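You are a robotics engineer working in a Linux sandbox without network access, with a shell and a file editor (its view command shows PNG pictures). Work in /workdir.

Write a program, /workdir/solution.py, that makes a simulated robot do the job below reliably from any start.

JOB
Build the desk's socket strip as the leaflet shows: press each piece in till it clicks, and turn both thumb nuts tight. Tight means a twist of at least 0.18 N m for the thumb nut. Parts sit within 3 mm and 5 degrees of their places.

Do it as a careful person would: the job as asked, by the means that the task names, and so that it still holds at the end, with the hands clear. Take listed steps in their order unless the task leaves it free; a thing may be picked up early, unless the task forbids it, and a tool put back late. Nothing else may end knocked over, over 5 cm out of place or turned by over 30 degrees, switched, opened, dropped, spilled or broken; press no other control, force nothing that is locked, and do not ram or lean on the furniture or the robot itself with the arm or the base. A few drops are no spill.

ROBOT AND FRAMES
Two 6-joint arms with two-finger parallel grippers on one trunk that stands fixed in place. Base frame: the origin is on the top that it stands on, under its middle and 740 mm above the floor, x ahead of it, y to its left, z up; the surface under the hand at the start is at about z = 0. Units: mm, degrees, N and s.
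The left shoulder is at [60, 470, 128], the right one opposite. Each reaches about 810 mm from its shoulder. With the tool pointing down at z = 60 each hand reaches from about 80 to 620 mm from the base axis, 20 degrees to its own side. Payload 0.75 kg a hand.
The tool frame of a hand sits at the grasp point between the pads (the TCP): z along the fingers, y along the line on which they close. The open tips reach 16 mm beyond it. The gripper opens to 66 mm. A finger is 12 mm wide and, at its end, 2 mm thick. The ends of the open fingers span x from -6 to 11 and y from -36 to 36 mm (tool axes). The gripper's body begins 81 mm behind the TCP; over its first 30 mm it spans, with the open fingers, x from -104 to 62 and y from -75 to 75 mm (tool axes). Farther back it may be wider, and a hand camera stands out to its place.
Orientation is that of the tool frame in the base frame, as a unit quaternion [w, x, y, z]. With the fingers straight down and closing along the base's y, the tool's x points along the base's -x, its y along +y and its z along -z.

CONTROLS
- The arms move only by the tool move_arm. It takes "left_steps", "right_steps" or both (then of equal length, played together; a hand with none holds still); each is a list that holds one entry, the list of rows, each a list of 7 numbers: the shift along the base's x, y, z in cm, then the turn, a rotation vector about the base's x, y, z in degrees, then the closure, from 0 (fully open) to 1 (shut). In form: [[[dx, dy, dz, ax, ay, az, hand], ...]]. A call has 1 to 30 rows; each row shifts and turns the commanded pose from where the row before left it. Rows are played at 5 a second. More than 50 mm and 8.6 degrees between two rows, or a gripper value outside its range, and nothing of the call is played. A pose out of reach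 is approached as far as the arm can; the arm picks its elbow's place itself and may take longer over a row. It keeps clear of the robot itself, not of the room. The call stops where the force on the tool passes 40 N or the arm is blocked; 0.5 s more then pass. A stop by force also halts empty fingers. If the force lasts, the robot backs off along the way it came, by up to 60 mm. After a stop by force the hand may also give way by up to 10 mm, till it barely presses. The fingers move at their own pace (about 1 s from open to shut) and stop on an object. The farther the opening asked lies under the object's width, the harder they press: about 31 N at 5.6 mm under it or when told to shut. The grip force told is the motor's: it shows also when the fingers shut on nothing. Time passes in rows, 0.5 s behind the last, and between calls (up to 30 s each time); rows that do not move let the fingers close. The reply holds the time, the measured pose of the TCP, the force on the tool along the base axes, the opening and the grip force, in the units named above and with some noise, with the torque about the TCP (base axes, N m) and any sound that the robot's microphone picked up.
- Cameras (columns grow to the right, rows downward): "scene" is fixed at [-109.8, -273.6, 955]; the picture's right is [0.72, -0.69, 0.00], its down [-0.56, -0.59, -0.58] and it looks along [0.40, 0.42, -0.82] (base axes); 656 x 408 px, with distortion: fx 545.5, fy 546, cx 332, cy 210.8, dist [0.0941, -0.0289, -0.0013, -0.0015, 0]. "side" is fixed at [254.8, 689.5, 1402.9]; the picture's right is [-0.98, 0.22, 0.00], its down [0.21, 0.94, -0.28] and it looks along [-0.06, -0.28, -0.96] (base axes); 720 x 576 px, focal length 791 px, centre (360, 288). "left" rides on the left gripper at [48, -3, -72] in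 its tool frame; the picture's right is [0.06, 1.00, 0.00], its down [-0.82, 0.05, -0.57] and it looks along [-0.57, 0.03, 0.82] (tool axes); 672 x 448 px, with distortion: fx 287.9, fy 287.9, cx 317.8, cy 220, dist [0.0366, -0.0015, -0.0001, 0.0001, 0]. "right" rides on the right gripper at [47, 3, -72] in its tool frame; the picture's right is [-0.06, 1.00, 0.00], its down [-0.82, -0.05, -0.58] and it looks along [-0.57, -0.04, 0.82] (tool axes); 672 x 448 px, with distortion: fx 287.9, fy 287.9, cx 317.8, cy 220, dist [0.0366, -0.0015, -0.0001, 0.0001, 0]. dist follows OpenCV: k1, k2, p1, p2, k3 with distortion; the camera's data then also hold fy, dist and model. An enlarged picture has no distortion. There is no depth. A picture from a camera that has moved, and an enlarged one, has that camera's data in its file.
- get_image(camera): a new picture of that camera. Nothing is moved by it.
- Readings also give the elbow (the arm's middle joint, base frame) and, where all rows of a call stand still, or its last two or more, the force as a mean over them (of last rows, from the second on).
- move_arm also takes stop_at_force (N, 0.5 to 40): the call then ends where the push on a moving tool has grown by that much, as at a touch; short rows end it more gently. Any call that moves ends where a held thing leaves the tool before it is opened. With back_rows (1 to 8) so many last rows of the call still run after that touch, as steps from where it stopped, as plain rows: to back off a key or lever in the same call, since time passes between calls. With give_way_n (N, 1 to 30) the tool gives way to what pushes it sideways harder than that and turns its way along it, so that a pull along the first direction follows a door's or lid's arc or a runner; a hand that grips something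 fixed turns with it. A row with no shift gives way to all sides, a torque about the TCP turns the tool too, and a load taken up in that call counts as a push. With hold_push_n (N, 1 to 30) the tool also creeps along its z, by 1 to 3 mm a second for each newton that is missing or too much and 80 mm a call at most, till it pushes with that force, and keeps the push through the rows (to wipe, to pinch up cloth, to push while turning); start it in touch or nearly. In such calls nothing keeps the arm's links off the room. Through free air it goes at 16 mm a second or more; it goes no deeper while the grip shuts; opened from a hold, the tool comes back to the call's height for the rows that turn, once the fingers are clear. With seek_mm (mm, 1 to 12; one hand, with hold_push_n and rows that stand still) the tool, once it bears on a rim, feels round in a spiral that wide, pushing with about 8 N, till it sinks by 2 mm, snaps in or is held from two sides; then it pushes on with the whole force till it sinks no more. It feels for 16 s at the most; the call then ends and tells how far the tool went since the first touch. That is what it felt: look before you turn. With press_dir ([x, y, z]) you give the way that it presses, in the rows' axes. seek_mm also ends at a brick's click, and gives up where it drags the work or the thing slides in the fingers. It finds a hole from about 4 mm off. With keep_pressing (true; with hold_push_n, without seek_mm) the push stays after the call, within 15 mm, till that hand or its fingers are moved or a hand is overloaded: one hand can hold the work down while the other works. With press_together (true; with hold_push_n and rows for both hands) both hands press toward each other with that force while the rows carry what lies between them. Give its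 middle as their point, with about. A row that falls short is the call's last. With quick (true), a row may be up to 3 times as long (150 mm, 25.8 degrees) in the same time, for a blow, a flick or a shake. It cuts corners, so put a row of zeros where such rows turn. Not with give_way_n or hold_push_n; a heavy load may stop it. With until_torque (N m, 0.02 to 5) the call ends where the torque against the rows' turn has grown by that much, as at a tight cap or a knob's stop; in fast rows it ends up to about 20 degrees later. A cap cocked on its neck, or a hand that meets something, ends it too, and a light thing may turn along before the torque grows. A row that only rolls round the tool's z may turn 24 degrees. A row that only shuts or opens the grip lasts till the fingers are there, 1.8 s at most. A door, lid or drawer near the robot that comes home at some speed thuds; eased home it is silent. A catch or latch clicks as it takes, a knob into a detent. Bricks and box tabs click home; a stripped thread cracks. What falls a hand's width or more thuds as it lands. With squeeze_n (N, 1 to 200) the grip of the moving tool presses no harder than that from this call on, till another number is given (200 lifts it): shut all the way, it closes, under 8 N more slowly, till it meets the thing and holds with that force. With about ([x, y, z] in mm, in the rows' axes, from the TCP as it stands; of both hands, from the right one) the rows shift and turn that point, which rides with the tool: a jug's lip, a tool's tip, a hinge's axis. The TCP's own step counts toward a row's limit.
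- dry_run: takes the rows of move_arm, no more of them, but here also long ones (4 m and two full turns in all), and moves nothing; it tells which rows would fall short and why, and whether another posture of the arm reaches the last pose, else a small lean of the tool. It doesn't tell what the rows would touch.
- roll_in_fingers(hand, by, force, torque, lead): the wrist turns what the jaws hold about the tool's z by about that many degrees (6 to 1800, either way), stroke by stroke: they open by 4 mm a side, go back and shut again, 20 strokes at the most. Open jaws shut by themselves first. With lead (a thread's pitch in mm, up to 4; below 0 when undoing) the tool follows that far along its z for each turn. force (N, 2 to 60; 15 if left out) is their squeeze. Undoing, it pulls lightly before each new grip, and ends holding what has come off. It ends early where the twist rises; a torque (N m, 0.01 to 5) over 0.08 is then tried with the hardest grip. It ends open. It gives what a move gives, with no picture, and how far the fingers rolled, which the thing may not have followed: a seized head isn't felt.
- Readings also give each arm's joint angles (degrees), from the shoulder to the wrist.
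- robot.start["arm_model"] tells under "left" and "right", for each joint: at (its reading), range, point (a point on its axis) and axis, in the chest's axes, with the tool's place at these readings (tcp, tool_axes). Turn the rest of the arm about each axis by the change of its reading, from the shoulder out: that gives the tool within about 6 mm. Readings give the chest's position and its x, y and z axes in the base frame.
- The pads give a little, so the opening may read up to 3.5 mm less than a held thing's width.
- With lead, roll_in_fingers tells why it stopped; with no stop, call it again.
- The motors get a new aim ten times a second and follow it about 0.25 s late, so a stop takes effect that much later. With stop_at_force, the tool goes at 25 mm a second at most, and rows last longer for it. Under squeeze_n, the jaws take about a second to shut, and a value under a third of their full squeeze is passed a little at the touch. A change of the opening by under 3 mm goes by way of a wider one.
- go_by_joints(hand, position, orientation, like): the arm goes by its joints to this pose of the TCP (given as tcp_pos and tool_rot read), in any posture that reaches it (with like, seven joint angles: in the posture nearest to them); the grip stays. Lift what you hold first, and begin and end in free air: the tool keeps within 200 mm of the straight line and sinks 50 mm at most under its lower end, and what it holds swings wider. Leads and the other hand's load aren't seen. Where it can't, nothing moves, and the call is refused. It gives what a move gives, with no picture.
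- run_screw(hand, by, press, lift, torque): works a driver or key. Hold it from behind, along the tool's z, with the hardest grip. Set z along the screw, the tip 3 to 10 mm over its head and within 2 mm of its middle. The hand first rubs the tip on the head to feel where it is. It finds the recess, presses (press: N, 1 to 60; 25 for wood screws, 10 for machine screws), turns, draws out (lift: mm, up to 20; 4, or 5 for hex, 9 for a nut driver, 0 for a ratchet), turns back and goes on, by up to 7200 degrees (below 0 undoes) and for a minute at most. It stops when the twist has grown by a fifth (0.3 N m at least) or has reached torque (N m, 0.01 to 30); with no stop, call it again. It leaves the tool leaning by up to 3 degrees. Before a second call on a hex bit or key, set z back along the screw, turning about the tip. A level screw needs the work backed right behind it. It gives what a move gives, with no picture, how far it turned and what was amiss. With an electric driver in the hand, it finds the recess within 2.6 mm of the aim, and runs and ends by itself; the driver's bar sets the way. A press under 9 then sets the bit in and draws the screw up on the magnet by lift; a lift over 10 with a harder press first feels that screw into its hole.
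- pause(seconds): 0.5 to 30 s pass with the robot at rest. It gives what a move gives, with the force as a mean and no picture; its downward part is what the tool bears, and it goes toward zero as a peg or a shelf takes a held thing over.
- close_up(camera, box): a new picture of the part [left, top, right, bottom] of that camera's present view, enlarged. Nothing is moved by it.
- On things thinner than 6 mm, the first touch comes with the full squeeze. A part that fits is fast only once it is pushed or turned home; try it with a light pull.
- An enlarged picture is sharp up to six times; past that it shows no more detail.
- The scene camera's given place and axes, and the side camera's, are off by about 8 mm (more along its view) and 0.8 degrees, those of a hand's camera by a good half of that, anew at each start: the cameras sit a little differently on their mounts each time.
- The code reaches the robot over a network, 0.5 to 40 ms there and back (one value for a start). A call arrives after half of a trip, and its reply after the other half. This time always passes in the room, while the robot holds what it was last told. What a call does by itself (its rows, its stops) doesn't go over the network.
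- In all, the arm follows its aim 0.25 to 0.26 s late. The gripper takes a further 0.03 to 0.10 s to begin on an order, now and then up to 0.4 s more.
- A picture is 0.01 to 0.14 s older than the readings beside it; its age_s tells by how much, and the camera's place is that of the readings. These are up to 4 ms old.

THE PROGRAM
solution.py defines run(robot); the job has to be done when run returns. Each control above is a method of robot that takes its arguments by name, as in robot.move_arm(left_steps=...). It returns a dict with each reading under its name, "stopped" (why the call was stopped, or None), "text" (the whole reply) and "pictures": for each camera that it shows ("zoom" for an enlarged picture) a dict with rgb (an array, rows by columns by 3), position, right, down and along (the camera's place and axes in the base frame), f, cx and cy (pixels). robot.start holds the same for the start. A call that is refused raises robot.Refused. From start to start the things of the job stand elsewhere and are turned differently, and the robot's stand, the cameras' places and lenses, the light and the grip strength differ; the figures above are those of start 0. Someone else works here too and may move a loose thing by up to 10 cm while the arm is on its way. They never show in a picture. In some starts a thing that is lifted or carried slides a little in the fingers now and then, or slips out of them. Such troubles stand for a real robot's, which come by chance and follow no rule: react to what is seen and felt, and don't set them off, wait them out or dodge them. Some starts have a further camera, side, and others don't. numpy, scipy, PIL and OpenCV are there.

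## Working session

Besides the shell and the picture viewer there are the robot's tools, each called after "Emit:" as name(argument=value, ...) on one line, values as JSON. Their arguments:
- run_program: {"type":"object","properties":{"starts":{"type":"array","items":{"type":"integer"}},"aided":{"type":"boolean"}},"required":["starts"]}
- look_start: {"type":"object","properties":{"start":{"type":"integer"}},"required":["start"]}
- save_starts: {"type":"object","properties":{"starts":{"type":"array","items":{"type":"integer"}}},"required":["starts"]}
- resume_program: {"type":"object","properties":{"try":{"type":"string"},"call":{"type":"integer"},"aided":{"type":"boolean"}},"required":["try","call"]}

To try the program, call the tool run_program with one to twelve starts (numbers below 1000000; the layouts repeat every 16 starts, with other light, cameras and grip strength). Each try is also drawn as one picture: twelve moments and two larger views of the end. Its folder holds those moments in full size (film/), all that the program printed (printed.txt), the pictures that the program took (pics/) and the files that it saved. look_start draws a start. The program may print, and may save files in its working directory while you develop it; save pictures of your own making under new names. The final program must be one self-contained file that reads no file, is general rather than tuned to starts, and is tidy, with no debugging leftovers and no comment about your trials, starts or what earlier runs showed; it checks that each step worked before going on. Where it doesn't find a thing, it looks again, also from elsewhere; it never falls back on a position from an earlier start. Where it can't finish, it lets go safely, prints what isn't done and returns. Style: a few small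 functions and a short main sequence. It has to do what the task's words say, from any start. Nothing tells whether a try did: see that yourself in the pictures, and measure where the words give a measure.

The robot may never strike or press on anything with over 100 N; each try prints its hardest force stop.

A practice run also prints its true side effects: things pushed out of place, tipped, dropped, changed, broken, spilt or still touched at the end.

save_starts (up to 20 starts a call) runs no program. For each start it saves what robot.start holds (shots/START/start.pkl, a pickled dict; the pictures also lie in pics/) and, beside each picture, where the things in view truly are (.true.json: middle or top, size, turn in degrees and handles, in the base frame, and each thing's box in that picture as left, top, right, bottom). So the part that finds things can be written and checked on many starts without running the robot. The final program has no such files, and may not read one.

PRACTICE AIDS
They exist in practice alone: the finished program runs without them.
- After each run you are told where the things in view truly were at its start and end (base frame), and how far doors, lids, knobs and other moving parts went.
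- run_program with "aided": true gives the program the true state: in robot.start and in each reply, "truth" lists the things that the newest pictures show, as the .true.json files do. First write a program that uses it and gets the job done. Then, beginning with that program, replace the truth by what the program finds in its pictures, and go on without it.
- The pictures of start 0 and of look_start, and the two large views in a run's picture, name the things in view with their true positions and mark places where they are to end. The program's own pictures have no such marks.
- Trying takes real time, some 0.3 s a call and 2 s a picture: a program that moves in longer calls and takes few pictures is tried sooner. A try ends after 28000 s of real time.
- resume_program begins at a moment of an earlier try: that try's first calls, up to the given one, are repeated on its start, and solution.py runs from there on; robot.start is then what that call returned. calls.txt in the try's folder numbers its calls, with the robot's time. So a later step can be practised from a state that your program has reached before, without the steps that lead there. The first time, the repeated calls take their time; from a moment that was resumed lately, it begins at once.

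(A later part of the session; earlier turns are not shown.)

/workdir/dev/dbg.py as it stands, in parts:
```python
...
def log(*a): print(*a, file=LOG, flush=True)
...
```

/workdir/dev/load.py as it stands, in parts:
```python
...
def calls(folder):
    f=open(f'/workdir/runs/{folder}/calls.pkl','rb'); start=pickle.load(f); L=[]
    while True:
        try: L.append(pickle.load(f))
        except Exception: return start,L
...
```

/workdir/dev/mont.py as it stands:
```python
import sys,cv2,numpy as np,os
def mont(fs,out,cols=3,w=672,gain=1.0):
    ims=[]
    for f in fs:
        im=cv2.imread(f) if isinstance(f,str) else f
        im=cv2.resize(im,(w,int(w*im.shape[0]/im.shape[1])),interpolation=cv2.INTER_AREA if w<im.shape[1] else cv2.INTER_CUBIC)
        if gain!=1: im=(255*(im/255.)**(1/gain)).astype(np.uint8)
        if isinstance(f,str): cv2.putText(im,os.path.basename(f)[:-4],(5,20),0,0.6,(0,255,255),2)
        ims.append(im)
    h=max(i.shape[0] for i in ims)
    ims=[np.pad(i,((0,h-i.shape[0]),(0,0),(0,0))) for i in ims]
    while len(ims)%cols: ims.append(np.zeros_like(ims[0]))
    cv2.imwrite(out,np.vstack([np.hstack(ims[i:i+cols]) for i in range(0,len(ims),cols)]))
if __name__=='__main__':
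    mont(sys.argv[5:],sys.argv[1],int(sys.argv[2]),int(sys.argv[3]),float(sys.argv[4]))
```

```bash
cd /workdir && cat src/i_work.py; cat dev/dbg.py dev/drop.py dev/build.sh dev/cfg.py
```

```text
# ---------------------------------------------------------------- handling the parts

def sight(scene, view, thing):
    """Brings up to date where a thing is that has to be in this view."""
    if not scene.track(view, thing):
        thing.missing, thing.refuted = True, thing.refuted + [thing.pose[:3, 3]]
        raise Trouble(f"the {thing.name} is not where it was")


def rise(arm):
    goal = HOVER @ arm.tool
    for _ in range(2):
        if arm.tool[2, 3] < min(goal[2, 3] - 15, 130):
            arm.glide(goal)


def fetch(scene, part):
    """Picks a part up, unless a close look at it calls for a new plan."""
    arm, index = choose_grasp(scene, part)
    grasp, width = part.grasps[index], part.widths[index]
    part.ranks += 0.5 * (norm((part.grasps - grasp)[:, :3, :3], axis=(1, 2)) < 0.6)  # another try is made another way
    take_turn(scene, arm)
    arm.grip(width + 14, wait=False)
    travel(scene, arm, HOVER @ part.pose @ grasp)
    for heights in ((25, 6), (3, 0)):
        planned, outline = part.pose, part.shape.corners + 30 * unit(part.shape.corners)
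        view = scene.snap(arm, None if heights[1] else apply(planned, outline))
        sight(scene, view, part)
        for other in scene.neighbours(part) if heights[1] else ():
            scene.track(view, other)
        miss = step_to(part.pose, planned)
        if norm(miss[:3]) > 8 or norm(miss[3:]) > 16 or room(scene, arm, part.pose[None] @ grasp, arm.gap, [part]) < -1:
            return None if heights[1] else rise(arm)
        if heights[1]:
            arm.glide(*[shift(z=height) @ part.pose @ grasp for height in heights])
    arm.inch(part.pose @ grasp, 1)
    arm.grip(0)
    if abs(arm.gap + 1.5 - width) > 4:
        raise Trouble(f"the fingers did not close on the {part.name}")
    arm.held, arm.grasp, arm.width, arm.pickup, arm.misses, part.pose = part, grasp, width, arm.tool, 0, None
    rise(arm)


def check_hold(scene, arm):
    """Measures how the part sits in the fingers. Gives the view that was used."""
    part, view = arm.held, scene.snap(arm)
    scene.face(view, part)
    axes = np.kron(np.eye(2), view.tool[:3, :3])
    for slide, angles in ((3, (0, -6, 6)), (8, range(-48, 49, 6))):
        slid = view.tool @ pose(place=PAD) @ turn("y", angles) @ pose(place=-PAD) @ inv(arm.grasp)
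        fit = locate(view, part.shape, slid, axes @ spread(slide, 0.6, slide, 1, 3, 1) @ axes.T)
        if convincing(fit) and arm.gap > arm.width - 6:
            arm.grasp = inv(fit.pose) @ view.tool
            return view
    arm.misses += 1
    raise Trouble(f"the {part.name} does not sit in the fingers as it should")


def let_go(scene, arm):
    part = arm.held
    scene.put(part, arm.tool @ inv(arm.grasp), spread(2, 2, 2, 2, 2, 2))
    arm.held = None
    arm.grip(arm.width + 8)
    rise(arm)


def set_down(scene, arm, at):
    part = arm.held
    travel(scene, arm, shift(z=25) @ at @ arm.grasp)
    check_hold(scene, arm)
    arm.glide(shift(z=5) @ at @ arm.grasp, shift(z=-1.5) @ at @ arm.grasp, pace=6)
    let_go(scene, arm)
    scene.put(part, at, spread(2, 2, 0.2, 0.1, 0.1, 2))
    part.tumbled = part.tumbled or abs(at[2, 2] - part.rests[0][2, 2]) > 0.5


def put_back(scene, arm):
    """Lowers the held part to where it was taken from, however it sits in the fingers."""
    part = arm.held
    travel(scene, arm, HOVER @ arm.pickup)
    arm.glide(shift(z=18) @ arm.pickup)
    arm.press(3)
    let_go(scene, arm)
    part.missing = part.tumbled = True


def deliver(scene, arm):
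    """Takes the held part to its seat, or to a stopover if the grasp does not suit the seat."""
    part = arm.held
    take_turn(scene, arm)
    if arm.misses < 3:
        check_hold(scene, arm)
        (cost,), (seat,) = seat_options(scene, arm, part, arm.grasp[None], np.array([arm.width]))
        if cost > RELAY + 8:
            other_cost, at = stopover_option(scene, arm, part, arm.grasp, arm.width, *stopovers(scene, part))
            if other_cost < cost:
                return set_down(scene, arm, at)
        if np.isfinite(cost):
            return install(scene, arm, seat)
    put_back(scene, arm)


# ---------------------------------------------------------------- fitting the parts

NUT_GRASP = shift(z=12) @ turn("x", 180)  # from a nut that is down: the fingertips just clear the face frame


def line_up(scene, arm, seat):
    """Brings the held part to just above the mouth of its seat."""
    part, trough = arm.held, scene.trough
    travel(scene, arm, trough.pose @ shift(z=part.entry + 24) @ seat @ arm.grasp)
    for height, move in ((12, arm.glide), (5, arm.inch), (2, arm.inch)):
        sight(scene, check_hold(scene, arm), trough)
        if 180 - tilt(seat @ arm.grasp) > part.lean + 5:
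            raise Trouble(f"the {part.name} has slid in the fingers")
        move(trough.pose @ shift(z=part.entry + height) @ seat @ arm.grasp)


def press_in(scene, arm, seat):
    """Presses the held part into its seat and checks that it has gone in."""
    part, trough, clicks = arm.held, scene.trough, arm.clicks

    def inside():
        return step_to(arm.tool @ inv(arm.grasp), trough.pose @ seat)[2] < part.entry - 3

    arm.inch(trough.pose @ shift(z=part.entry - 5) @ seat @ arm.grasp, 1.5)
    arm.press(5)
    if part.clicks or not inside():
        arm.press(15 if part.clicks else 8, seek_mm=3)
    if arm.clicks <= clicks:
        scene.track(check_hold(scene, arm), trough)
        if not inside():
            arm.misses += 1
            raise Trouble(f"the {part.name} did not go in")


def install(scene, arm, seat):
    part = arm.held
    line_up(scene, arm, seat)
    press_in(scene, arm, seat)
    part.seat = seat
    let_go(scene, arm)
    if part.name == "thumb nut" and height_in_seat(scene, part) > part.entry:
        part.seat = None
        raise Trouble("the thumb nut is not on its stud")


def hover_over(scene, part, grasps, gap):
    """Takes the better placed hand to above the best of these poses in the trough's frame, and gives both."""
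    tools = shift(z=4) @ scene.trough.pose @ grasps
    costs = np.array([grip_cost(scene, arm, part, tools, gap) + 2 * (arm is not scene.active) for arm in scene.arms])
    if np.isinf(costs.min()):
        raise Trouble(f"neither hand can get onto the {part.name}")
    side, index = np.unravel_index(costs.argmin(), costs.shape)
    arm = scene.arms[side]
    take_turn(scene, arm)
    arm.grip(gap, wait=False)
    travel(scene, arm, shift(z=22) @ tools[index])
    return arm, grasps[index]


def come_down(scene, arm, grasp):
    """Takes a look at the trough and lowers the hand to a pose in its frame."""
    sight(scene, scene.snap(arm), scene.trough)
    arm.glide(shift(z=5) @ scene.trough.pose @ grasp, pace=5)
    arm.inch(scene.trough.pose @ grasp, 1)


def push_home(scene, part, force):
    """Pushes on the top of a part in its seat with the fingertips."""
    top = part.seat @ shift(z=part.shape.pieces[0][:, 2].max() + 3)
    grasps = np.concatenate([top @ part.twins @ turn("y", 180 + lean) @ shift(-PAD[0], 0, -16) for lean in (0, -15, 15)])
    arm, grasp = hover_over(scene, part, grasps, part.span)
    raised_by = 0 if part.fitted else np.clip(step_to(part.pose, scene.trough.pose @ part.seat)[2], 0, part.entry)
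    come_down(scene, arm, shift(z=raised_by) @ grasp)
    arm.press(8)
    arm.press(force)
    rise(arm)


def clicks_owing(scene):
    return sum(part.clicks and part.seat is not None for part in scene.parts) - sum(arm.clicks for arm in scene.arms)


def latch(scene, part):
    """While a click is owing, pushes on the part, and then on those next to it, which may have sprung out."""
    seated = sorted((each for each in scene.parts if each.clicks and each.seat is not None),
                    key=lambda each: norm(each.seat[:3, 3] - part.seat[:3, 3]))
    for each, force in [(part, 24)] + [(each, 30) for each in seated[:3]]:
        if clicks_owing(scene) > 0:
            attempt(scene, push_home, each, force)
    return clicks_owing(scene) <= 0


def stroke(scene, arm, nut):
    """Takes a new grip on a nut and turns it on, slowly once it resists. Gives the greatest twist that it bore."""
    arm.roll(-162 - arm.joints[5], 22)
    arm.roll(12, 6)
    idle, (x, y) = arm.twist, (inv(scene.trough.pose) @ arm.tool)[:2, 0]
    come_down(scene, arm, pose(place=nut.seat[:3, 3]) @ turn("z", np.degrees(np.arctan2(y, x))) @ NUT_GRASP)
    arm.grip(0)
    if abs(arm.gap + 1.5 - nut.widths[0]) > 4:
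        nut.seat, nut.missing, nut.tumbled = None, True, True
        raise Trouble("the thumb nut is not on its stud")
    resists = arm.roll(265, 12, until_torque=0.2) or arm.twist - idle > 0.15
    twists = [0]
    while resists and len(twists) < 17 and twists[-1] < TWIST:
        arm.roll(2.5, 3)
        twists.append(arm.twist - idle)
    arm.grip(40)
    arm.glide(shift(z=18) @ arm.tool)
    scene.put(nut, scene.trough.pose @ nut.seat)
    return max(twists)


def tighten(scene, nut):
    """Runs a nut down its stud till it bears the full twist, or nearly that if the fingers keep slipping."""
    arm, _ = hover_over(scene, nut, nut.seat @ nut.twins @ NUT_GRASP, 40)
    if not any(stroke(scene, arm, nut) >= TWIST * (1 if count < 11 else 0.8) for count in range(15)):
        raise Trouble("the thumb nut is not tight yet")
    rise(arm)


def height_in_seat(scene, part):
    """Measures in a picture how far a part stands up from its seat; infinite if it is not there."""
    view = scene.snap(scene.active)
    scene.track(view, scene.trough)
    scene.face(view, part)
    guesses = [scene.trough.pose @ shift(z=height) @ part.seat for height in range(0, part.entry, 4)]
    fit = locate(view, part.shape, guesses, spread(0.5, 0.5, 3, 1, 1, 1))
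    if not convincing(fit):
        part.missing = part.tumbled = True
        return np.inf
    scene.put(part, fit.pose, spread(2, 2, 2, 2, 2, 2))
    return step_to(fit.pose, guesses[0])[2]


def fasten(scene, part):
    """Makes a part fast that stands in its seat."""
    fast = part.clicks and latch(scene, part)
    if part.name == "thumb nut":
        tighten(scene, part)
        fast = True
    if height_in_seat(scene, part) > 2.5 and not fast:
        part.seat = None
        raise Trouble(f"the {part.name} is not down in its seat")
    scene.settle(part)
    scene.active.clicks += clicks_owing(scene)


# ---------------------------------------------------------------- the job

def recover(scene, arm):
    """After trouble: notes a lost part, lets go of anything gripped by mistake and lifts the hand."""
    arm.send([np.zeros(6)] * 2)
    if arm.held and arm.gap < arm.width - 6:
        part, arm.held = arm.held, None
        at = arm.tool @ inv(arm.grasp)
        scene.put(part, pose(at[:3, :3], scene.perch(part, *at[:2, 3])))
        part.missing = part.tumbled = True
    if not arm.held and arm.closure == 1:
        arm.grip(arm.gap + 10)
    rise(arm)


def next_step(scene, part):
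    holders = [arm for arm in scene.arms if arm.held]
    if scene.unknown or scene.trough.missing:
        search(scene, scene.block if scene.unknown else scene.trough)
    elif not scene.oriented:
        find_yellow_end(scene)
    elif holders:
        deliver(scene, holders[0])
    elif part.seat is not None:
        fasten(scene, part)
    elif part.missing:
        search(scene, part)
    else:
        fetch(scene, part)


def attempt(scene, action, *arguments):
    """Does an action, and gets the hand clear if it goes wrong. Tells whether it went well."""
    try:
        action(scene, *arguments)
        return True
    except (Trouble, scene.arms[0].robot.Refused) as trouble:
        print(f"Trouble: {trouble}.")
        if action is not recover and scene.active:
            attempt(scene, recover, scene.active)
        return False


def fit_part(scene, part):
    patience = 40
    while patience > 0 and not part.fitted:
        patience -= 1 if attempt(scene, next_step, part) else 3
    return part.fitted


def run(robot):
    scene = Scene(robot)
    finished = all(fit_part(scene, part) for part in scene.parts)
    for arm in scene.arms:
        if arm.held:
            attempt(scene, put_back, arm)
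        attempt(scene, park, arm)
    left = ", ".join(part.name for part in scene.parts if not part.fitted)
    print("The socket strip is built." if finished else f"Not fitted: {left}.")


# ---- development only
import pickle, time, traceback, sys
np.set_printoptions(suppress=True, linewidth=200, precision=1)
cv2.setNumThreads(1)
LOG = open('log.txt', 'w'); CUR = {}
def log(*a): print(*a, file=LOG, flush=True)
def brief(r, side, twist=False):
    other = 'right' if side == 'left' else 'left'
    return ' | '.join(l for l in r['text'].split('\n') if not l.startswith(other) and not any(k in l for k in ('tcp_pos', 'tool_rot', 'joint', 'elbow', 'chest', 'contact_force', 'stops so far', 'finger_force', 'wrist_torque' if not twist else 'XX'))).replace('; the commanded pose is now the measured one', '').replace(' (the readings are from after the stop)', '').replace(side + '_', '').replace(f'the {side} tool went since the first touch', 'went').replace('it sank and bears again, or is held from two sides', 'sank').replace(f' ({side} hand)', '')
class Recorder:
    def __init__(s, robot):
        s.robot, s.start, s.Refused, s.n, s.t = robot, robot.start, robot.Refused, 0, 0
        s.f = open('calls.pkl', 'wb'); pickle.dump({k: v for k, v in robot.start.items()}, s.f)
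    def __getattr__(s, name):
        def call(**kw):
            r = getattr(s.robot, name)(**kw); s.n += 1; s.t = r.get('t', s.t)
            slim = dict(r); slim['pictures'] = {k: {**p, 'rgb': cv2.imencode('.png', p['rgb'])[1]} for k, p in r.get('pictures', {}).items()}
            pickle.dump((name, kw, slim), s.f); s.f.flush()
            if name != 'close_up' and (r.get('stopped') or 'heard' in r or kw.get('hold_push_n', 0) > 1 or name != 'move_arm'):
                log(f'  #{s.n}', {k: v for k, v in kw.items() if k in ('hold_push_n', 'seek_mm', 'until_torque')} or '', brief(r, kw.get('hand') or ('left' if 'left_steps' in kw else 'right'), 'until_torque' in kw))
            return r
        return call
def state_of(o, memo):
    if id(o) in memo: return memo[id(o)]
    if isinstance(o, Recorder): return ('@robot',)
    if isinstance(o, (Scene, Arm, Thing, Shape, View)):
        memo[id(o)] = r = ['@obj', type(o).__name__, {}]
        r[2].update({k: state_of(v, memo) for k, v in o.__dict__.items() if k != 'tone'}); return r
    if isinstance(o, dict): return ('@dict', [(state_of(k, memo), state_of(v, memo)) for k, v in o.items()])
    if type(o) in (list, tuple):
        memo[id(o)] = r = ['@' + type(o).__name__, []]; r[1] += [state_of(v, memo) for v in o]; return r
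    return o
def object_of(o, memo):
    if not isinstance(o, (list, tuple)): return o
    if id(o) in memo: return memo[id(o)]
    if o[0] == '@robot': return CUR['robot']
    if o[0] == '@dict': return {object_of(k, memo): object_of(v, memo) for k, v in o[1]}
    if o[0] == '@obj':
        memo[id(o)] = r = object.__new__(globals()[o[1]]); r.__dict__.update({k: object_of(v, memo) for k, v in o[2].items()}); return r
    if o[0] == '@tuple': return tuple(object_of(v, memo) for v in o[1])
    memo[id(o)] = r = []; r += [object_of(v, memo) for v in o[1]]; return r
def checkpoint(scene):
    pickle.dump(state_of(scene, {}), open(f"cp{CUR['robot'].n}.pkl", 'wb'))
def show(view, items, name):
    im = (255 * np.clip(np.exp(view.tone[..., :1] + np.dstack([-view.tone[..., 2] * 2 / 3, view.tone[..., 2] / 3 - view.tone[..., 1] / 2, view.tone[..., 2] / 3 + view.tone[..., 1] / 2])) * .5, 0, 1) ** .7).astype(np.uint8).copy()
    for (sh, T), col in zip(items, ((255, 0, 255), (0, 255, 255), (255, 255, 0))):
        for u in view.project(apply(T, edges_seen(view, sh, T)[0])): cv2.circle(im, tuple((u * 16).astype(int)), 10, col, -1, cv2.LINE_AA, 4)
    cv2.imwrite(name, im, [cv2.IMWRITE_JPEG_QUALITY, 85])
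_locate = locate
def locate(view, shape, guesses, doubt, tries=3):
    f = _locate(view, shape, guesses, doubt, tries)
    if not CUR.get('quiet') and f and f.score and hasattr(view, 'arm'):
        CUR['k'] = CUR.get('k', 0) + 1; name = f"f{CUR['robot'].n:03d}_{CUR['k']}.jpg"; show(view, [(shape, f.pose)], name)
        who = [t.name for t in CUR['scene'].things if t.shape is shape][0]
        log(f'     {name} {who} s{f.score:.2f} c{f.colour:.2f} sh{f.share:.2f} m{f.merit:.1f}', step_to(f.pose, guesses[0]))
    return f
def where(t): return f'{t.name} ' + ('?' if t.pose is None else f'{t.pose[:3, 3]} yaw {np.degrees(np.arctan2(t.pose[1, 0], t.pose[0, 0])):.0f} tilt {tilt(t.pose):.0f}') + ' MISSING' * bool(t.missing)
_find = Scene.find
def find(self, thing, views, *a):
    CUR['quiet'] = 1; r = _find(self, thing, views, *a); CUR['quiet'] = 0; log('  find', where(thing)); return r
Scene.find = find
def trace(name, after=None):
    inner = globals()[name]
    def outer(scene, *a):
        log(f" {name} #{CUR['robot'].n} t={CUR['robot'].t}", *[x.side if isinstance(x, Arm) else where(x) for x in a if isinstance(x, (Arm, Thing))])
        try: r = inner(scene, *a)
        except Exception as e:
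            if not hasattr(e, 'told'): e.told = 1; log(f"!! #{CUR['robot'].n}", repr(e))
            raise
        if after: log('   ->', after(scene, r, *a))
        return r
    globals()[name] = outer
for name in 'search set_down put_back push_home tighten recover find_yellow_end'.split(): trace(name)
trace('fetch', lambda s, r, p: [(a.side, 'width', a.width, 'gap', a.gap, 'lean', round(180 - tilt(a.tool))) for a in s.arms if a.held])
trace('line_up', lambda s, r, a, seat: (step_to(inv(s.trough.pose) @ a.tool @ inv(a.grasp), seat), 'lean', round(180 - tilt(a.tool))))
trace('press_in', lambda s, r, a, seat: (step_to(inv(s.trough.pose) @ a.tool @ inv(a.grasp), seat), 'clicks', a.clicks))
trace('height_in_seat', lambda s, r, p: ('sits', p.name, round(r, 1), step_to(inv(s.trough.pose) @ p.pose, p.seat)))
trace('stroke', lambda s, r, a, n, *x: (round(r, 2), s.trough.pose[:2, 3]))
_next = next_step
def next_step(scene, part):
    CUR['scene'] = scene; checkpoint(scene); log(f"== cp{CUR['robot'].n} cpu={time.process_time():.0f} {part.name}")
    if UPTO and scene.parts.index(part) >= UPTO: part.fitted = True; return
    _next(scene, part)
def patch(scene):
    for t in scene.things: t.refuted = getattr(t, 'refuted', []); t.tumbled = getattr(t, 'tumbled', getattr(t, 'dropped', False))
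    for old, new in zip(scene.parts, job_parts()):
        for k, v in new.__dict__.items():
            if k not in ('pose', 'missing', 'tumbled', 'lights', 'refuted', 'seat', 'seats', 'fitted'): setattr(old, k, v)
    scene.trough.shape = trough_shape()
    for p in scene.parts:
        if p.fitted: scene.trough.shape.add(p.shape, p.seat)
    for arm in scene.arms:
        if not hasattr(arm, 'clicks'): arm.clicks = sum(p.clicks and p.fitted for p in scene.parts) * (arm is scene.active)
_run, _Scene = run, Scene
def run(robot):
    CUR['robot'] = robot = Recorder(robot)
    if RESUME:
        robot.n = int(RESUME.split('cp')[-1][:-4]); scene = object_of(pickle.load(open(RESUME, 'rb')), {})
        patch(scene)
        Scene.__init__ = lambda self, robot: self.__dict__.update(scene.__dict__)
    try: _run(robot)
    except Exception: log(traceback.format_exc()); raise
    log('END', robot.n, robot.t)

# ---- development only: lets go of parts on the way, to practise finding them again
RNG = np.random.default_rng(); DROPPED = set()
_send, _travel = Arm.send, travel
def travel(scene, arm, goal):
    CUR['drop'] = arm.held is not None and arm.held not in DROPPED and DROPS(scene.parts.index(arm.held))
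    if arm.held: DROPPED.add(arm.held)
    try: _travel(scene, arm, goal)
    finally: CUR['drop'] = False
def send(self, steps, **options):
    if not CUR.get('drop') or len(steps) < 4: return _send(self, steps, **options)
    CUR['drop'] = False
    k = int(len(steps) * RNG.uniform(0.2, 0.8)); opened = float(np.clip(1 - (self.width + 15) / 66, 0, 1))
    rows = [[*(s[:3] / 10).tolist(), *s[3:].tolist(), 1.0 if i < k else opened] for i, s in enumerate(steps[:k + 3])]
    self.take(self.robot.move_arm(**{self.side + '_steps': [rows]})); log('DROP', self.held.name, self.tool[:3, 3])
    _send(self, [np.r_[0, 0, 20, 0, 0, 0]] * 0 + [np.zeros(6)] * 3)
    if self.gap > self.width - 6: log('still held')
    raise Trouble('let go for practice')
Arm.send = send
#!/bin/sh
# usage: build.sh [extra files]
cd /workdir; cat src/[a-y]_*.py > solution.py; for f in "$@"; do cat $f >> solution.py; done; python3 -m py_compile solution.py && wc -l solution.py
RESUME=None; UPTO=None
```

```bash
cd /workdir && ls runs | tail -15; for s in 16 18; do echo "--- $s"; grep -n -A70 "tighten" runs/021_start$s/log.txt | grep -E "stroke|->|!!|tighten|sits|until_torque" | cut -c1-170 | head -75; done
```

```text
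016_start9
017_start0
018_start0
019_start6
020_start6
021_start16
021_start17
021_start18
021_start19
021_start21
021_start23
021_start24
021_start26
021_start27
021_start31
--- 16
239: tighten #382 t=534.9 thumb nut [281.7  73.5  55.6] yaw 179 tilt 1
240- stroke #383 t=541.2 left thumb nut [281.7  73.5  55.6] yaw 179 tilt 1
242-  #394 {'until_torque': 0.2} t: 554.8 | wrist_torque: [0.07, 0.03, -0.27] | finger_gap: 23.4 | stopped in row 5: the torque grew by the amount asked
243-   -> (np.float64(0.29), array([284.3, 241.7]))
244- stroke #412 t=572.2 left thumb nut [281.9  73.7  48.1] yaw 179 tilt 0
246-  #421 {'until_torque': 0.2} t: 582.3 | wrist_torque: [0.26, 0.0, -0.2] | finger_gap: 21.2 | stopped in row 3: the torque grew by the amount asked
247-   -> (np.float64(0.36), array([280.7, 251.5]))
251-   -> ('sits', 'thumb nut', np.float64(7.2), array([ 0.7, -0.8,  7.2, -0.3,  2.1,  0.2]))
257-   -> [('left', 'width', np.float64(26.0), 'gap', 24.8, 'lean', 9)]
266-   -> [('left', 'width', np.float64(26.0), 'gap', 24.6, 'lean', 1)]
276-   -> (array([ 0.5, -0.2, 12.1, -0.5,  0.2, -0.3]), 'lean', 2)
281-   -> (array([ 1. ,  1. ,  5.9, -2.4,  0.7, -0.3]), 'clicks', 6)
285-   -> ('sits', 'thumb nut', np.float64(6.9), array([ 1.2,  0.9,  6.9, -1. , -0.3, -0.1]))
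287: tighten #488 t=675.2 thumb nut [283.5 412.6  55.4] yaw 177 tilt 1
288- stroke #489 t=678.1 left thumb nut [283.5 412.6  55.4] yaw 177 tilt 1
290-   -> (0, array([273.5, 246.1]))
291- stroke #499 t=695.0 left thumb nut [284.3 413.7  48.6] yaw 176 tilt 0
293-   -> (0, array([273.7, 246.2]))
294- stroke #508 t=711.0 left thumb nut [284.2 413.8  48.6] yaw 176 tilt 0
296-   -> (0, array([273.8, 246.2]))
297- stroke #518 t=728.3 left thumb nut [284.5 413.8  48.6] yaw 176 tilt 0
299-   -> (0, array([273.5, 246.3]))
300- stroke #528 t=745.2 left thumb nut [283.5 413.9  48.6] yaw 177 tilt 0
302-   -> (0, array([273.4, 246.3]))
303- stroke #537 t=761.2 left thumb nut [282.8 413.9  48.6] yaw 177 tilt 0
305-   -> (0, array([273.5, 246.3]))
306- stroke #547 t=777.9 left thumb nut [282.9 414.   48.6] yaw 177 tilt 0
308-   -> (0, array([273.4, 246.3]))
309- stroke #556 t=793.9 left thumb nut [282.7 414.   48.6] yaw 177 tilt 0
311-   -> (0, array([273.4, 246.3]))
312- stroke #569 t=813.2 left thumb nut [282.7 414.   48.6] yaw 177 tilt 0
314-  #576 {'until_torque': 0.2} t: 823.8 | wrist_torque: [-0.01, -0.12, -0.23] | finger_gap: 24.5 | stopped in row 7: the torque grew by the amount asked
315-   -> (np.float64(0.32), array([273.3, 246.3]))
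319-   -> ('sits', 'thumb nut', np.float64(0.0), array([0.5, 0.1, 0. , 0.5, 0.4, 0.5]))
329-   -> [('left', 'width', np.float64(17.0), 'gap', 15.6, 'lean', 19)]
339-   -> (array([ 0.1,  0.6, 15.1, -0. , -0. , -0.1]), 'lean', 16)
345-   -> (array([-1. , -1.6,  2.3,  0.7, -0.3, -0.2]), 'clicks', 6)
354-   -> ('sits', 'yellow network insert', np.float64(0.9), array([-0.2, -0.5,  0.9,  0.1, -0.2,  0.1]))
--- 18
255: tighten #361 t=536.7 thumb nut [325.9  78.1  55.4] yaw -23 tilt 1
256- stroke #362 t=540.7 left thumb nut [325.9  78.1  55.4] yaw -23 tilt 1
258-  #372 {'until_torque': 0.2} t: 553.0 | wrist_torque: [-0.37, -0.26, -0.15] | finger_gap: 23.5 | stopped in row 5: the torque grew by the amount asked
259-   -> (np.float64(0.33), array([305.8, 244.6]))
263-   -> ('sits', 'thumb nut', np.float64(6.4), array([-0.1,  0.4,  6.4,  0.9,  0.2,  0.1]))
268-   -> [('right', 'width', np.float64(26.0), 'gap', 24.4, 'lean', 0)]
277-   -> [('left', 'width', np.float64(26.0), 'gap', 24.4, 'lean', 0)]
287-   -> (array([-0.6,  0.1, 12.5,  0.2,  0.3, -0. ]), 'lean', 2)
292-   -> (array([-0.2,  0.5,  5. ,  1.4, -0.4, -0.1]), 'clicks', 6)
296-   -> ('sits', 'thumb nut', np.float64(6.3), array([-0.4, -0.2,  6.3,  0.7, -0.1,  0.2]))
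298: tighten #431 t=651.2 thumb nut [284.8 412.4  54.8] yaw 127 tilt 1
299- stroke #432 t=654.2 left thumb nut [284.8 412.4  54.8] yaw 127 tilt 1
301-   -> (0, array([305.2, 244.9]))
302- stroke #442 t=671.8 left thumb nut [284.  411.5  48.5] yaw 127 tilt 0
304-   -> (0, array([305.2, 244.7]))
305- stroke #451 t=688.4 left thumb nut [283.8 411.3  48.4] yaw 127 tilt 0
307-   -> (0, array([305. , 244.7]))
308- stroke #460 t=705.1 left thumb nut [282.9 411.2  48.4] yaw 128 tilt 0
310-   -> (0, array([304.8, 244.7]))
311- stroke #470 t=722.6 left thumb nut [282.7 411.2  48.4] yaw 128 tilt 0
313-   -> (0, array([304.6, 244.6]))
314- stroke #479 t=739.6 left thumb nut [281.6 411.   48.4] yaw 128 tilt 0
316-   -> (0, array([304.5, 244.5]))
317- stroke #488 t=756.3 left thumb nut [282.  411.   48.4] yaw 128 tilt 0
319-   -> (0, array([304.4, 244.5]))
320- stroke #497 t=773.2 left thumb nut [280.3 410.7  48.4] yaw 128 tilt 0
322-   -> (0, array([304.2, 244.4]))
323- stroke #506 t=789.6 left thumb nut [279.9 410.6  48.4] yaw 128 tilt 0
325-  #513 {'until_torque': 0.2} t: 800.1 | wrist_torque: [0.07, 0.0, -0.28] | finger_gap: 24.2 | stopped in row 8: the torque grew by the amount asked
326-   -> (np.float64(0.32), array([304.1, 244.4]))
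330-   -> ('sits', 'thumb nut', np.float64(0.5), array([-0.2, -0.3,  0.5, -0.2,  1.1, -0.1]))
337-   -> [('left', 'width', np.float64(15.0), 'gap', 13.9, 'lean', 0)]
347-   -> (array([-0.3, -0.6, 15.7, -0.1,  0.2, -0. ]), 'lean', 2)
353-   -> (array([ 0.5, -0.2,  1.5, -6.2, -0.3,  0.2]), 'clicks', 6)
362-   -> ('sits', 'yellow network insert', np.float64(0.9), array([-0.2, -0.1,  0.9,  0. ,  0.1,  0.1]))
```

```bash
cd /workdir/dev && cat t43.py; python3 t43.py ../runs/021_start18 352 385 | cut -c1-200; sed -n 240,264p ../runs/021_start18/log.txt | cut -c1-200
```

```text
from load import *
folder,a,b=sys.argv[1],int(sys.argv[2]),int(sys.argv[3])
start,L=calls(folder)
for n in range(a,b+1):
    name,kw,r=L[n-1]
    if name!='move_arm': print(n,name); continue
    s='left' if 'left_steps' in kw else 'right'; rows=np.array(kw[s+'_steps'][0]); w,x,y,z=r[s+'_tool_rot']; R=Rotation.from_quat([x,y,z,w]).as_matrix()
    print(n,len(rows),(rows[:,:3].sum(0)*10).round(1),rows[:,3:6].sum(0).round(1),'g%.1f'%r[s+'_finger_gap'],np.round(r[s+'_tcp_pos'],1),'z',(R[:2,2]*57.3).round(1),'j6 %.0f'%r[s+'_joint angles'][-1],'F',np.round(r[s+'_contact_force']).astype(int),'T',np.round(r[s+'_wrist_torque'],2),r.get('heard','') or '')
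352 1 [-0.7  0.6  0. ] [0.2 0.1 0. ] g24.5 [321.   77.7  68.1] z [0.4 1.5] j6 -86 F [ 0 -1  5] T [-0.1  -0.06 -0.04] 
353 1 [-0.5  0.4 -4. ] [ 0.1  0.  -0.3] g24.5 [319.7  78.   66.5] z [0.3 1.4] j6 -86 F [ 2 -4  2] T [ 0.03  0.03 -0.01] 
354 1 [ 0.8  0.1 -4. ] [ 0.1 -0.1  0. ] g24.5 [319.3  78.   64. ] z [0.3 1.7] j6 -86 F [ 1 -4  2] T [ 0.01  0.03 -0.01] 
355 1 [ 1.2  0.1 -2.3] [-0.1 -0.1  0.2] g24.5 [319.5  77.5  62. ] z [0.3 1.6] j6 -86 F [ 0 -3 12] T [ 0.1   0.07 -0.02] 
356 15 [0. 0. 0.] [0. 0. 0.] g24.5 [319.5  77.6  62.1] z [0.3 1.6] j6 -86 F [ 0 -4  3] T [-0.07 -0.04  0.  ] 
357 10 [0. 0. 0.] [0. 0. 0.] g24.5 [319.5  77.6  62.1] z [0.3 1.6] j6 -86 F [ 1 -4  3] T [-0.1  -0.05  0.  ] 
358 close_up
359 2 [0. 0. 0.] [0. 0. 0.] g33.5 [319.8  77.9  62.1] z [0.4 1.6] j6 -86 F [ 0 -1  2] T [0.06 0.06 0.01] 
360 5 [-0.6 -1.7 63. ] [-1.9 -0.8 -0.2] g33.5 [318.7  80.2 105.7] z [-0.1  2.2] j6 -86 F [ 0  1 -2] T [-0.05 -0.08 -0.02] 
361 close_up
362 14 [  4.8   0.3 -38.5] [-0.2  2.1 60.2] g39.5 [324.3  78.2  87.5] z [-1.  -0.1] j6 -28 F [ 1 -1  1] T [ 0.1   0.03 -0.01] 
363 10 [0. 0. 0.] [  3.5   1.6 189.8] g39.5 [323.3  79.9  84.8] z [-1.8  0.5] j6 162 F [0 2 0] T [0.   0.04 0.  ] 
364 4 [0. 0. 0.] [ -0.4   0.  -12. ] g39.5 [323.5  79.7  84.7] z [-1.7  0.5] j6 150 F [-1  3  1] T [-0.01  0.03  0.01] 
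365 close_up
366 6 [ -4.4  -3.  -19.9] [-0.3 -1.1 -0.5] g39.5 [321.5  76.7  69. ] z [-0.6  0.1] j6 151 F [ 0 -1  1] T [0.08 0.04 0.03] 
367 1 [-1.9  0.3 -4. ] [-0.1  0.4  0.5] g39.5 [320.   76.3  65.2] z [-0.6 -0.2] j6 151 F [0 0 1] T [0.05 0.05 0.  ] 
368 1 [-0.4  0.8 -4. ] [0.2 0.3 0.5] g39.5 [318.4  76.8  60.7] z [-1.  -0.2] j6 151 F [ 0 -1  1] T [0.09 0.06 0.01] 
369 1 [ 1.2  0.3 -0.9] [ 0.2 -0.1  0.2] g39.5 [318.1  78.4  56.9] z [-1.2  0.5] j6 152 F [-1  3 -1] T [-0.06 -0.07 -0.05] 
370 1 [ 1.5 -1.4  0. ] [-0.5 -0.3 -0.3] g39.5 [319.1  77.2  56.6] z [-0.9  0.2] j6 152 F [0 0 1] T [ 0.07  0.08 -0.01] 
371 2 [0. 0. 0.] [0. 0. 0.] g23.5 [320.7  77.9  56.5] z [-0.8  0.3] j6 152 F [-2  2  0] T [0.07 0.01 0.  ] 
372 24 [0. 0. 0.] [  -2.4    0.7 -265. ] g23.5 [320.7  78.   56.5] z [-1.6  0.2] j6 116 F [ 0 -1 -4] T [-0.37 -0.26 -0.15] 
373 2 [0. 0. 0.] [-0.  -0.  -2.5] g23.5 [320.6  78.   56.4] z [-1.6  0.2] j6 115 F [-1  0  1] T [-0.15 -0.25  0.14] 
374 2 [0. 0. 0.] [-0.  -0.  -2.5] g23.5 [320.5  78.   56.4] z [-1.4  0.2] j6 113 F [-1  0  1] T [-0.19 -0.25  0.15] 
375 2 [0. 0. 0.] [-0.  -0.  -2.5] g23.5 [320.5  78.   56.3] z [-1.4  0.3] j6 110 F [-1  0  1] T [-0.16 -0.28  0.19] 
376 2 [0. 0. 0.] [-0.  -0.  -2.5] g23.5 [320.4  78.   56.3] z [-1.4  0.2] j6 108 F [-2  0  1] T [-0.19 -0.25  0.18] 
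377 2 [0. 0. 0.] [-0.  -0.  -2.5] g23.5 [320.4  78.1  56.3] z [-1.4  0.2] j6 106 F [-1 -1  2] T [-0.22 -0.25  0.25] 
378 2 [0. 0. 0.] [-0.  -0.  -2.5] g23.5 [320.4  78.1  56.3] z [-1.3  0.2] j6 103 F [-2  1  5] T [-0.16 -0.37  0.24] 
379 2 [0. 0. 0.] [-0.  -0.  -2.5] g23.5 [320.4  78.1  56.3] z [-1.4  0.2] j6 101 F [-1  0  2] T [-0.16 -0.26  0.23] 
380 2 [0. 0. 0.] [-0.  -0.  -2.5] g23.5 [320.4  78.2  56.3] z [-1.4  0.1] j6 98 F [-1  2  1] T [-0.24 -0.26  0.26] 
381 2 [0. 0. 0.] [-0.  -0.  -2.5] g23.5 [320.4  78.2  56.3] z [-1.4  0.1] j6 96 F [-2  0  4] T [-0.16 -0.32  0.29] 
382 2 [0. 0. 0.] [-0.  -0.  -2.5] g23.5 [320.4  78.2  56.3] z [-1.4  0.1] j6 94 F [-2  0  2] T [-0.17 -0.28  0.31] 
383 2 [0. 0. 0.] [-0.  -0.  -2.5] g23.5 [320.4  78.2  56.3] z [-1.4  0.2] j6 91 F [-1  0  1] T [-0.23 -0.26  0.27] 
384 2 [0. 0. 0.] [-0.  -0.  -2.5] g23.5 [320.4  78.3  56.3] z [-1.2  0.1] j6 89 F [0 0 0] T [-0.22 -0.28  0.34] 
385 2 [0. 0. 0.] [0. 0. 0.] g40.4 [319.9  78.8  56.7] z [-1.5  0.3] j6 87 F [-1  2  0] T [-0.06 -0.02  0.06] 
     f340_110.jpg thumb nut s0.67 c0.97 sh0.93 m3.5 [ 0.1 -0.4 -0.  -0.3 -0.  -0.1]
     f340_111.jpg trough s0.77 c0.77 sh0.23 m7.5 [ 0.1 -0.1  0.2 -0.   0.3  0. ]
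     f345_112.jpg thumb nut s0.68 c0.97 sh0.95 m3.6 [ 0.2  0.4  0.2  0.1 -0.2 -0.1]
     f345_113.jpg trough s0.75 c0.71 sh0.22 m6.6 [-0.  -0.1  0.   0.   0.1  0. ]
   -> (array([ 0.4,  0.4, 11.5,  0. , -0.1,  0.3]), 'lean', 2)
 press_in #352 t=524.3 left
  #356 {'hold_push_n': 5} t: 530.1 | mean force: [0.01, -3.3, 6.23] | finger_gap: 24.5
     f358_114.jpg thumb nut s0.68 c0.97 sh0.94 m3.6 [ 0.7  0.3  0.6 -0.5  0.2  0.1]
     f358_115.jpg trough s0.73 c0.75 sh0.20 m6.4 [ 0.   0.1 -0.3 -0.1  0.1 -0. ]
   -> (array([ 0.4, -0.4,  6. , -0.2, -0.4,  0. ]), 'clicks', 6)
 height_in_seat #360 t=536.7 thumb nut [325.3  77.5  54.2] yaw -23 tilt 0
     f361_116.jpg trough s0.81 c0.83 sh0.26 m9.2 [-0.1  0.2 -0.2 -0.3  0.5  0.1]
     f361_117.jpg thumb nut s0.80 c0.99 sh1.00 m4.9 [-0.1  0.   7.2 -0.6 -0.4 -0. ]
   -> ('sits', 'thumb nut', np.float64(7.2), array([-0. , -0.1,  7.2,  0.3, -0.6, -0. ]))
== cp361 cpu=74 thumb nut
 tighten #361 t=536.7 thumb nut [325.9  78.1  55.4] yaw -23 tilt 1
 stroke #362 t=540.7 left thumb nut [325.9  78.1  55.4] yaw -23 tilt 1
     f365_118.jpg trough s0.85 c0.84 sh0.90 m16.7 [-1.2 -0.9  1.7  0.2  0.  -0.3]
  #372 {'until_torque': 0.2} t: 553.0 | wrist_torque: [-0.37, -0.26, -0.15] | finger_gap: 23.5 | stopped in row 5: the torque grew by the amount asked
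   -> (np.float64(0.33), array([305.8, 244.6]))
 height_in_seat #387 t=568.3 thumb nut [325.2  77.7  48.2] yaw -23 tilt 0
     f388_119.jpg trough s0.77 c0.71 sh0.52 m10.8 [-0.6 -0.1  2.2  0.3  0.  -0.1]
     f388_120.jpg thumb nut s0.75 c1.00 sh1.00 m4.4 [ 0.3  0.2  6.4  0.3 -0.9  0.1]
   -> ('sits', 'thumb nut', np.float64(6.4), array([-0.1,  0.4,  6.4,  0.9,  0.2,  0.1]))
== cp388 cpu=75 thumb nut
```

```bash
cd /workdir/dev && cat load.py | head -50; cat > t48.py <<'E'
from load import *
import glob,re
for folder in sorted(glob.glob('../runs/021_start*')+glob.glob('../runs/016_start*')):
    try: start,L=calls(folder)
    except Exception as e: continue
    out=[];prev=-99
    for n,(name,kw,r) in enumerate(L):
        if 'until_torque' in kw:
            s='left' if 'left_steps' in kw else 'right'
            first=n-prev>40; prev=n
            if first: k=0
            if k<2:
                g,b=L[n-1][2],L[n-2][2]
                d=np.subtract(g[s+'_tcp_pos'],b[s+'_tcp_pos'])
                print(folder[-11:],n+1,k,'gap',g[s+'_finger_gap'],r[s+'_finger_gap'],'shift',d.round(1),'z %.1f'%g[s+'_tcp_pos'][2],'T',np.round(r[s+'_wrist_torque'],2),'F',np.round(r[s+'_contact_force']),'STOP' if r['stopped'] else '')
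            k+=1
E
python3 t48.py | awk '$3==0 || /STOP/' | cut -c1-150
```

```text
import os; os.environ.setdefault('OMP_NUM_THREADS','1'); os.environ.setdefault('OPENBLAS_NUM_THREADS','1')
import glob,sys,pickle,time,json; sys.path.insert(0,'/workdir/dev')
for f in sorted(glob.glob('/workdir/src/[a-y]_*.py')): exec(compile(open(f).read(),f,'exec'))
from mont import mont
np.set_printoptions(suppress=True,linewidth=200,precision=2)
cv2.setNumThreads(1)
def truth(st):
    T={}
    for f in glob.glob(f'/workdir/shots/{st}/pics/*.true.json'):
        for t in json.load(open(f))['things']: T[(t['name'],tuple(t['centre']))]=t
    return list(T.values())
def draw(view,rgb,items,gain=1.4,im=None,col=(255,0,255)):
    if im is None: im=(255*(rgb[:,:,::-1]/255.)**(1/gain)).astype(np.uint8).copy()
    for sh,T in items:
        for u in view.project(apply(T,edges_seen(view,sh,T)[0])): cv2.circle(im,tuple((u*16).astype(int)),9,col,-1,cv2.LINE_AA,4)
    return im
def versus(thing,tr):
    c=[t for t in tr if thing.name in t['name']]
    if thing.pose is None or not c: return None
    t=min(c,key=lambda t:norm(thing.pose[:3,3]-t['centre'])); d=thing.pose[:3,3]-t['centre']; d[2]+=12*(thing.name=='trough')+2*('switch' in thing.name)
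    return np.r_[d,(np.degrees(np.arctan2(thing.pose[1,0],thing.pose[0,0]))-t['yaw']+90)%180-90 if thing.turns<3 else 0]
def calls(folder):
    f=open(f'/workdir/runs/{folder}/calls.pkl','rb'); start=pickle.load(f); L=[]
    while True:
        try: L.append(pickle.load(f))
        except Exception: return start,L
def unpack(r):
    r=dict(r); r['pictures']={k:{**p,'rgb':cv2.imdecode(p['rgb'],1)} for k,p in r['pictures'].items()}; return r
class Shown:
    reply=None
    def close_up(s,camera,box): return s.reply or dict(pictures=dict(zoom=s.start["pictures"][camera]))
def survey_views(folder,most=11):
    rb=Shown(); rb.start,L=calls(folder); sc=Scene(rb); V=[]; n=0
    for name,kw,r in L:
        if name=='move_arm': sc.arms['right_steps' in kw].take(r)
        else:
            arm=sc.arms[kw['camera']=='right']; rb.reply=unpack(r); n+=1
            if n<3: arm.find_mount()
            elif len(V)>=most: break
            else: V.append(sc.snap(arm)); V[-1].rgb=rb.reply['pictures']['zoom']['rgb']
    return sc,V
def true_pose(thing,t):
    c=np.array(t['centre'],float); c[2]-=12*(thing.name=='trough')+2*('switch' in thing.name)
    return shift(*c)@turn('z',t['yaw'])@thing.rests[0]
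STARTS=[0,2,3,5,6,7,8,10,12,13]
021_start16 394 0 gap 23.4 23.4 shift [-0.4 -1.8 -0.3] z 55.3 T [ 0.07  0.03 -0.27] F [ 2. -0.  3.] STOP
021_start16 421 1 gap 21.2 21.2 shift [1.1 0.2 0. ] z 55.5 T [ 0.26  0.   -0.2 ] F [ 1. -2.  0.] STOP
021_start16 497 0 gap 24.7 24.7 shift [-0.9 -0.7 -0.7] z 59.4 T [-0.16 -0.14  0.04] F [ 1. -1. -0.] 
021_start17 364 0 gap 24.7 24.7 shift [-1.   0.6 -0.4] z 60.8 T [0.03 0.01 0.01] F [-0.  1. -1.] 
021_start17 546 0 gap 24.2 24.3 shift [-0.5 -0.4 -0.5] z 59.6 T [0.05 0.09 0.01] F [ 1. -1.  5.] 
021_start18 372 0 gap 23.5 23.5 shift [ 1.6  0.7 -0.1] z 56.5 T [-0.37 -0.26 -0.15] F [-0. -1. -4.] STOP
021_start18 440 0 gap 24.1 24.0 shift [ 0.9  1.5 -0.2] z 59.3 T [0.   0.04 0.  ] F [4. 1. 3.] 
021_start19 331 0 gap 24.6 24.6 shift [ 1.5 -1.  -0.2] z 69.7 T [-0.12  0.01  0.04] F [1. 5. 0.] 
021_start19 538 0 gap 23.9 23.9 shift [-1.  -0.2 -1.5] z 58.1 T [ 0.06 -0.04  0.  ] F [-1. -2.  6.] 
021_start21 363 0 gap 24.2 24.3 shift [-1.1  0.5 -0.8] z 59.2 T [-0.04 -0.02  0.04] F [ 1. -0.  7.] 
021_start21 507 0 gap 24.8 24.8 shift [-1.3 -0.1  0. ] z 60.8 T [-0.18 -0.06  0.03] F [-1. -3. -1.] 
021_start23 504 0 gap 24.2 24.2 shift [ 0.7  0.5 -0.4] z 60.1 T [ 0.05  0.04 -0.01] F [1. 2. 1.] 
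021_start23 644 0 gap 24.5 24.5 shift [ 0.4  0.8 -0.6] z 59.6 T [ 0.08 -0.02  0.07] F [2. 6. 0.] 
021_start24 368 0 gap 24.6 24.5 shift [0.  0.1 0. ] z 67.2 T [-0.25  0.2   0.02] F [ 1. -0.  0.] 
021_start24 527 0 gap 24.6 24.6 shift [-0.4  0.  -0.8] z 59.5 T [0.15 0.09 0.07] F [ 2. -1.  0.] 
021_start26 313 0 gap 24.8 24.7 shift [ 0.1 -0.5 -0.5] z 61.6 T [-0.05  0.05  0.01] F [-0. -1.  4.] 
021_start26 469 0 gap 24.6 24.6 shift [ 0.1  0.4 -0.9] z 59.2 T [-0.03  0.02  0.06] F [ 2. -1.  0.] 
021_start27 347 0 gap 24.3 24.1 shift [-1.1  0.2 -1.3] z 64.3 T [ 0.08 -0.02  0.03] F [-1.  2.  0.] 
021_start27 360 1 gap 24.3 24.3 shift [0.2 0.7 0.1] z 56.9 T [-0.01  0.12 -0.11] F [ 0. -1.  2.] STOP
021_start27 642 0 gap 24.4 24.2 shift [ 0.   0.3 -0.2] z 59.3 T [0.14 0.17 0.06] F [3. 2. 5.] 
021_start31 335 0 gap 24.2 24.1 shift [ 0.8 -0.6 -0.1] z 60.8 T [-0.03 -0.07  0.05] F [-0. -3.  1.] 
021_start31 560 0 gap 24.6 24.6 shift [-0.9 -0.6 -1.3] z 59.7 T [-0.01  0.01  0.02] F [ 2. -1.  1.] 
```

```bash
cd /workdir && python3 - <<'E'
import glob,re,collections
D=collections.defaultdict(list)
for f in sorted(glob.glob('runs/021_start*/log.txt')+glob.glob('runs/016_start*/log.txt')):
    part=None;inp=False;heard=False
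    for l in open(f):
        if l.startswith('== '): part=' '.join(l.split()[3:])
        if l.startswith(' press_in'): inp=True;heard=False
        elif inp and 'heard' in l: heard=True
        elif inp and l.startswith('   -> (array'):
            v=[float(x) for x in re.findall(r'-?\d+\.?\d*',l.split('[')[1].split(']')[0])]
            k='module' if 'module' in part else part
            D[k,heard].append(v[2]); inp=False
        elif l.startswith('!!'): inp=False
for k,v in sorted(D.items()): print(k,len(v),sorted(v)[:3],sorted(v)[-8:])
E
grep -n -B12 -A8 "black charger" runs/021_start19/log.txt | grep -E "f[0-9]+_|line_up|->|!!" | grep -E "charger|line_up|->|!!" | tail -32 | cut -c1-150
```

```text
('black charger', False) 6 [-10.3, 1.3, 1.6] [-10.3, 1.3, 1.6, 3.7, 5.6, 14.0]
('black charger', True) 4 [-3.2, -2.8, -2.3] [-3.2, -2.8, -2.3, -1.7]
('face frame', False) 20 [-1.7, -1.6, -1.4] [-0.7, -0.4, -0.4, -0.1, 0.3, 3.4, 8.7, 16.6]
('module', False) 4 [1.7, 2.7, 3.9] [1.7, 2.7, 3.9, 7.0]
('module', True) 124 [-2.0, -1.8, -1.6] [0.4, 0.4, 0.5, 0.6, 0.6, 1.2, 1.2, 1.6]
('orange fuse carrier', False) 4 [-2.5, -2.4, -1.5] [-2.5, -2.4, -1.5, -0.4]
('orange fuse carrier', True) 9 [-3.1, -2.9, -2.2] [-2.9, -2.2, -2.2, -2.0, -2.0, -1.5, -1.3, -1.1]
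('thumb nut', False) 31 [1.6, 1.8, 1.9] [5.2, 5.2, 5.3, 5.3, 5.5, 5.6, 5.9, 6.0]
('white charger', False) 4 [1.4, 1.6, 3.2] [1.4, 1.6, 3.2, 13.8]
('white charger', True) 7 [-1.9, -1.3, -1.0] [-1.9, -1.3, -1.0, -0.9, -0.8, -0.2, 0.2]
('yellow network insert', False) 7 [0.4, 1.5, 1.5] [0.4, 1.5, 1.5, 2.3, 2.3, 2.4, 4.5]
('yellow network insert', True) 21 [-2.1, -1.6, -1.6] [-0.5, -0.4, -0.2, -0.1, 0.1, 0.3, 0.5, 0.8]
454-     f787_208.jpg white charger s0.72 c0.55 sh1.00 m3.0 [-0.  -0.  -0.   0.   0.   0.1]
456-   -> (array([-0. , -0.3, 21. , -0.3, -0.6,  0.2]), 'lean', 48)
460-   -> (array([ 0.8, -0.1, -1.9, -0.6,  0.3,  0.3]), 'clicks', 8)
464-     f797_211.jpg white charger s0.65 c0.65 sh0.77 m1.6 [-0.4 -0.5  0.7  0.5  1.2  0.1]
465-   -> ('sits', 'white charger', np.float64(0.7), array([ 0.6, -0.3,  0.7, -1.3,  0.3,  0.1]))
468:     f800_212.jpg black charger s0.01 c0.00 sh0.97 m-7.8 [14.2  3.1  0.9  0.1 -0.1  3.2]
469:     f800_213.jpg black charger s0.01 c0.00 sh0.78 m-6.5 [-5.4  4.7  0.2  0.1  0.1 -6.8]
470:!! #800 Trouble('the black charger is not where it was')
477:     f813_214.jpg black charger s0.92 c0.96 sh1.00 m7.5 [ 1.9  1.5 -1.   0.2  0.2  0.2]
478:     f813_215.jpg black charger s0.68 c0.99 sh1.00 m4.2 [-1.7 -3.  -2.6  0.4  0.7  2.4]
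479:     f815_216.jpg black charger s0.75 c0.84 sh1.00 m5.0 [ 0.2  0.2  0.3  0.6 -0.3 -0.2]
480:     f815_217.jpg black charger s0.74 c0.76 sh1.00 m3.4 [-3.9 -4.6 -3.1  0.5  0.3 -0.2]
481-   -> [('right', 'width', np.float64(37.0), 'gap', 35.9, 'lean', 20)]
483:     f823_218.jpg black charger s0.79 c0.91 sh1.00 m5.6 [-0.8  1.3  0.6  2.5  1.8  0.2]
485:     f825_219.jpg black charger s0.81 c0.91 sh1.00 m5.9 [-0.2 -0.   2.  -0.2 -1.8 -0.6]
488:     f832_220.jpg black charger s0.87 c0.80 sh1.00 m5.5 [-3.  -0.4  0.6 -0.3  0.7 -0.7]
489:     f832_221.jpg black charger s0.40 c0.77 sh0.97 m0.3 [ 6.4 -0.6 -1.4  0.  -0.2  0.2]
490:     f834_222.jpg black charger s0.91 c0.96 sh1.00 m6.4 [-0.1  0.4  1.3 -0.1  0.5 -0.1]
491:     f834_223.jpg black charger s0.29 c0.89 sh1.00 m-0.5 [ 4.8 -0.8 -1.5  0.3 -0.1 -4.8]
492-   -> [('left', 'width', np.float64(37.0), 'gap', 35.9, 'lean', 40)]
494:     f842_224.jpg black charger s0.83 c0.89 sh0.94 m4.9 [-1.7  0.6  2.5  0.3  0.9 -0.2]
495- line_up #842 t=1379.9 left
496:     f845_225.jpg black charger s0.79 c0.78 sh0.95 m4.5 [-0.2  0.   1.5 -0.2 -0.5 -0.2]
498:     f847_227.jpg black charger s0.80 c0.48 sh0.96 m3.5 [ 0.1 -0.4 -0.2 -0.2 -0.1  0. ]
500:     f855_229.jpg black charger s0.80 c0.47 sh0.96 m3.4 [-0.1  0.2  0.3 -0.  -0.1  0.1]
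502-   -> (array([ 0. ,  0.4, 20.7, -0.1, -0.1,  0.1]), 'lean', 50)
506:     f864_231.jpg black charger s0.77 c0.39 sh0.75 m2.8 [-0.2  0.1  0.2  0.5  0.2  0.1]
507:     f864_232.jpg black charger s0.80 c0.96 sh0.82 m5.3 [ 29.9  -4.2  -9.3 -10.7 -75.1  -1.3]
509-   -> (array([ 0.5, 15.7,  1.3, 29.2,  0.6, -0.5]), 'clicks', 8)
518:     f878_236.jpg black charger s0.86 c0.38 sh0.68 m3.0 [ 0.1 -1.3 -3.8  0.7  0.5 -0.5]
519:   -> ('sits', 'black charger', inf, array([ 0.4, 15.8,  1.2, 29.2,  0.7, -0.3]))
```

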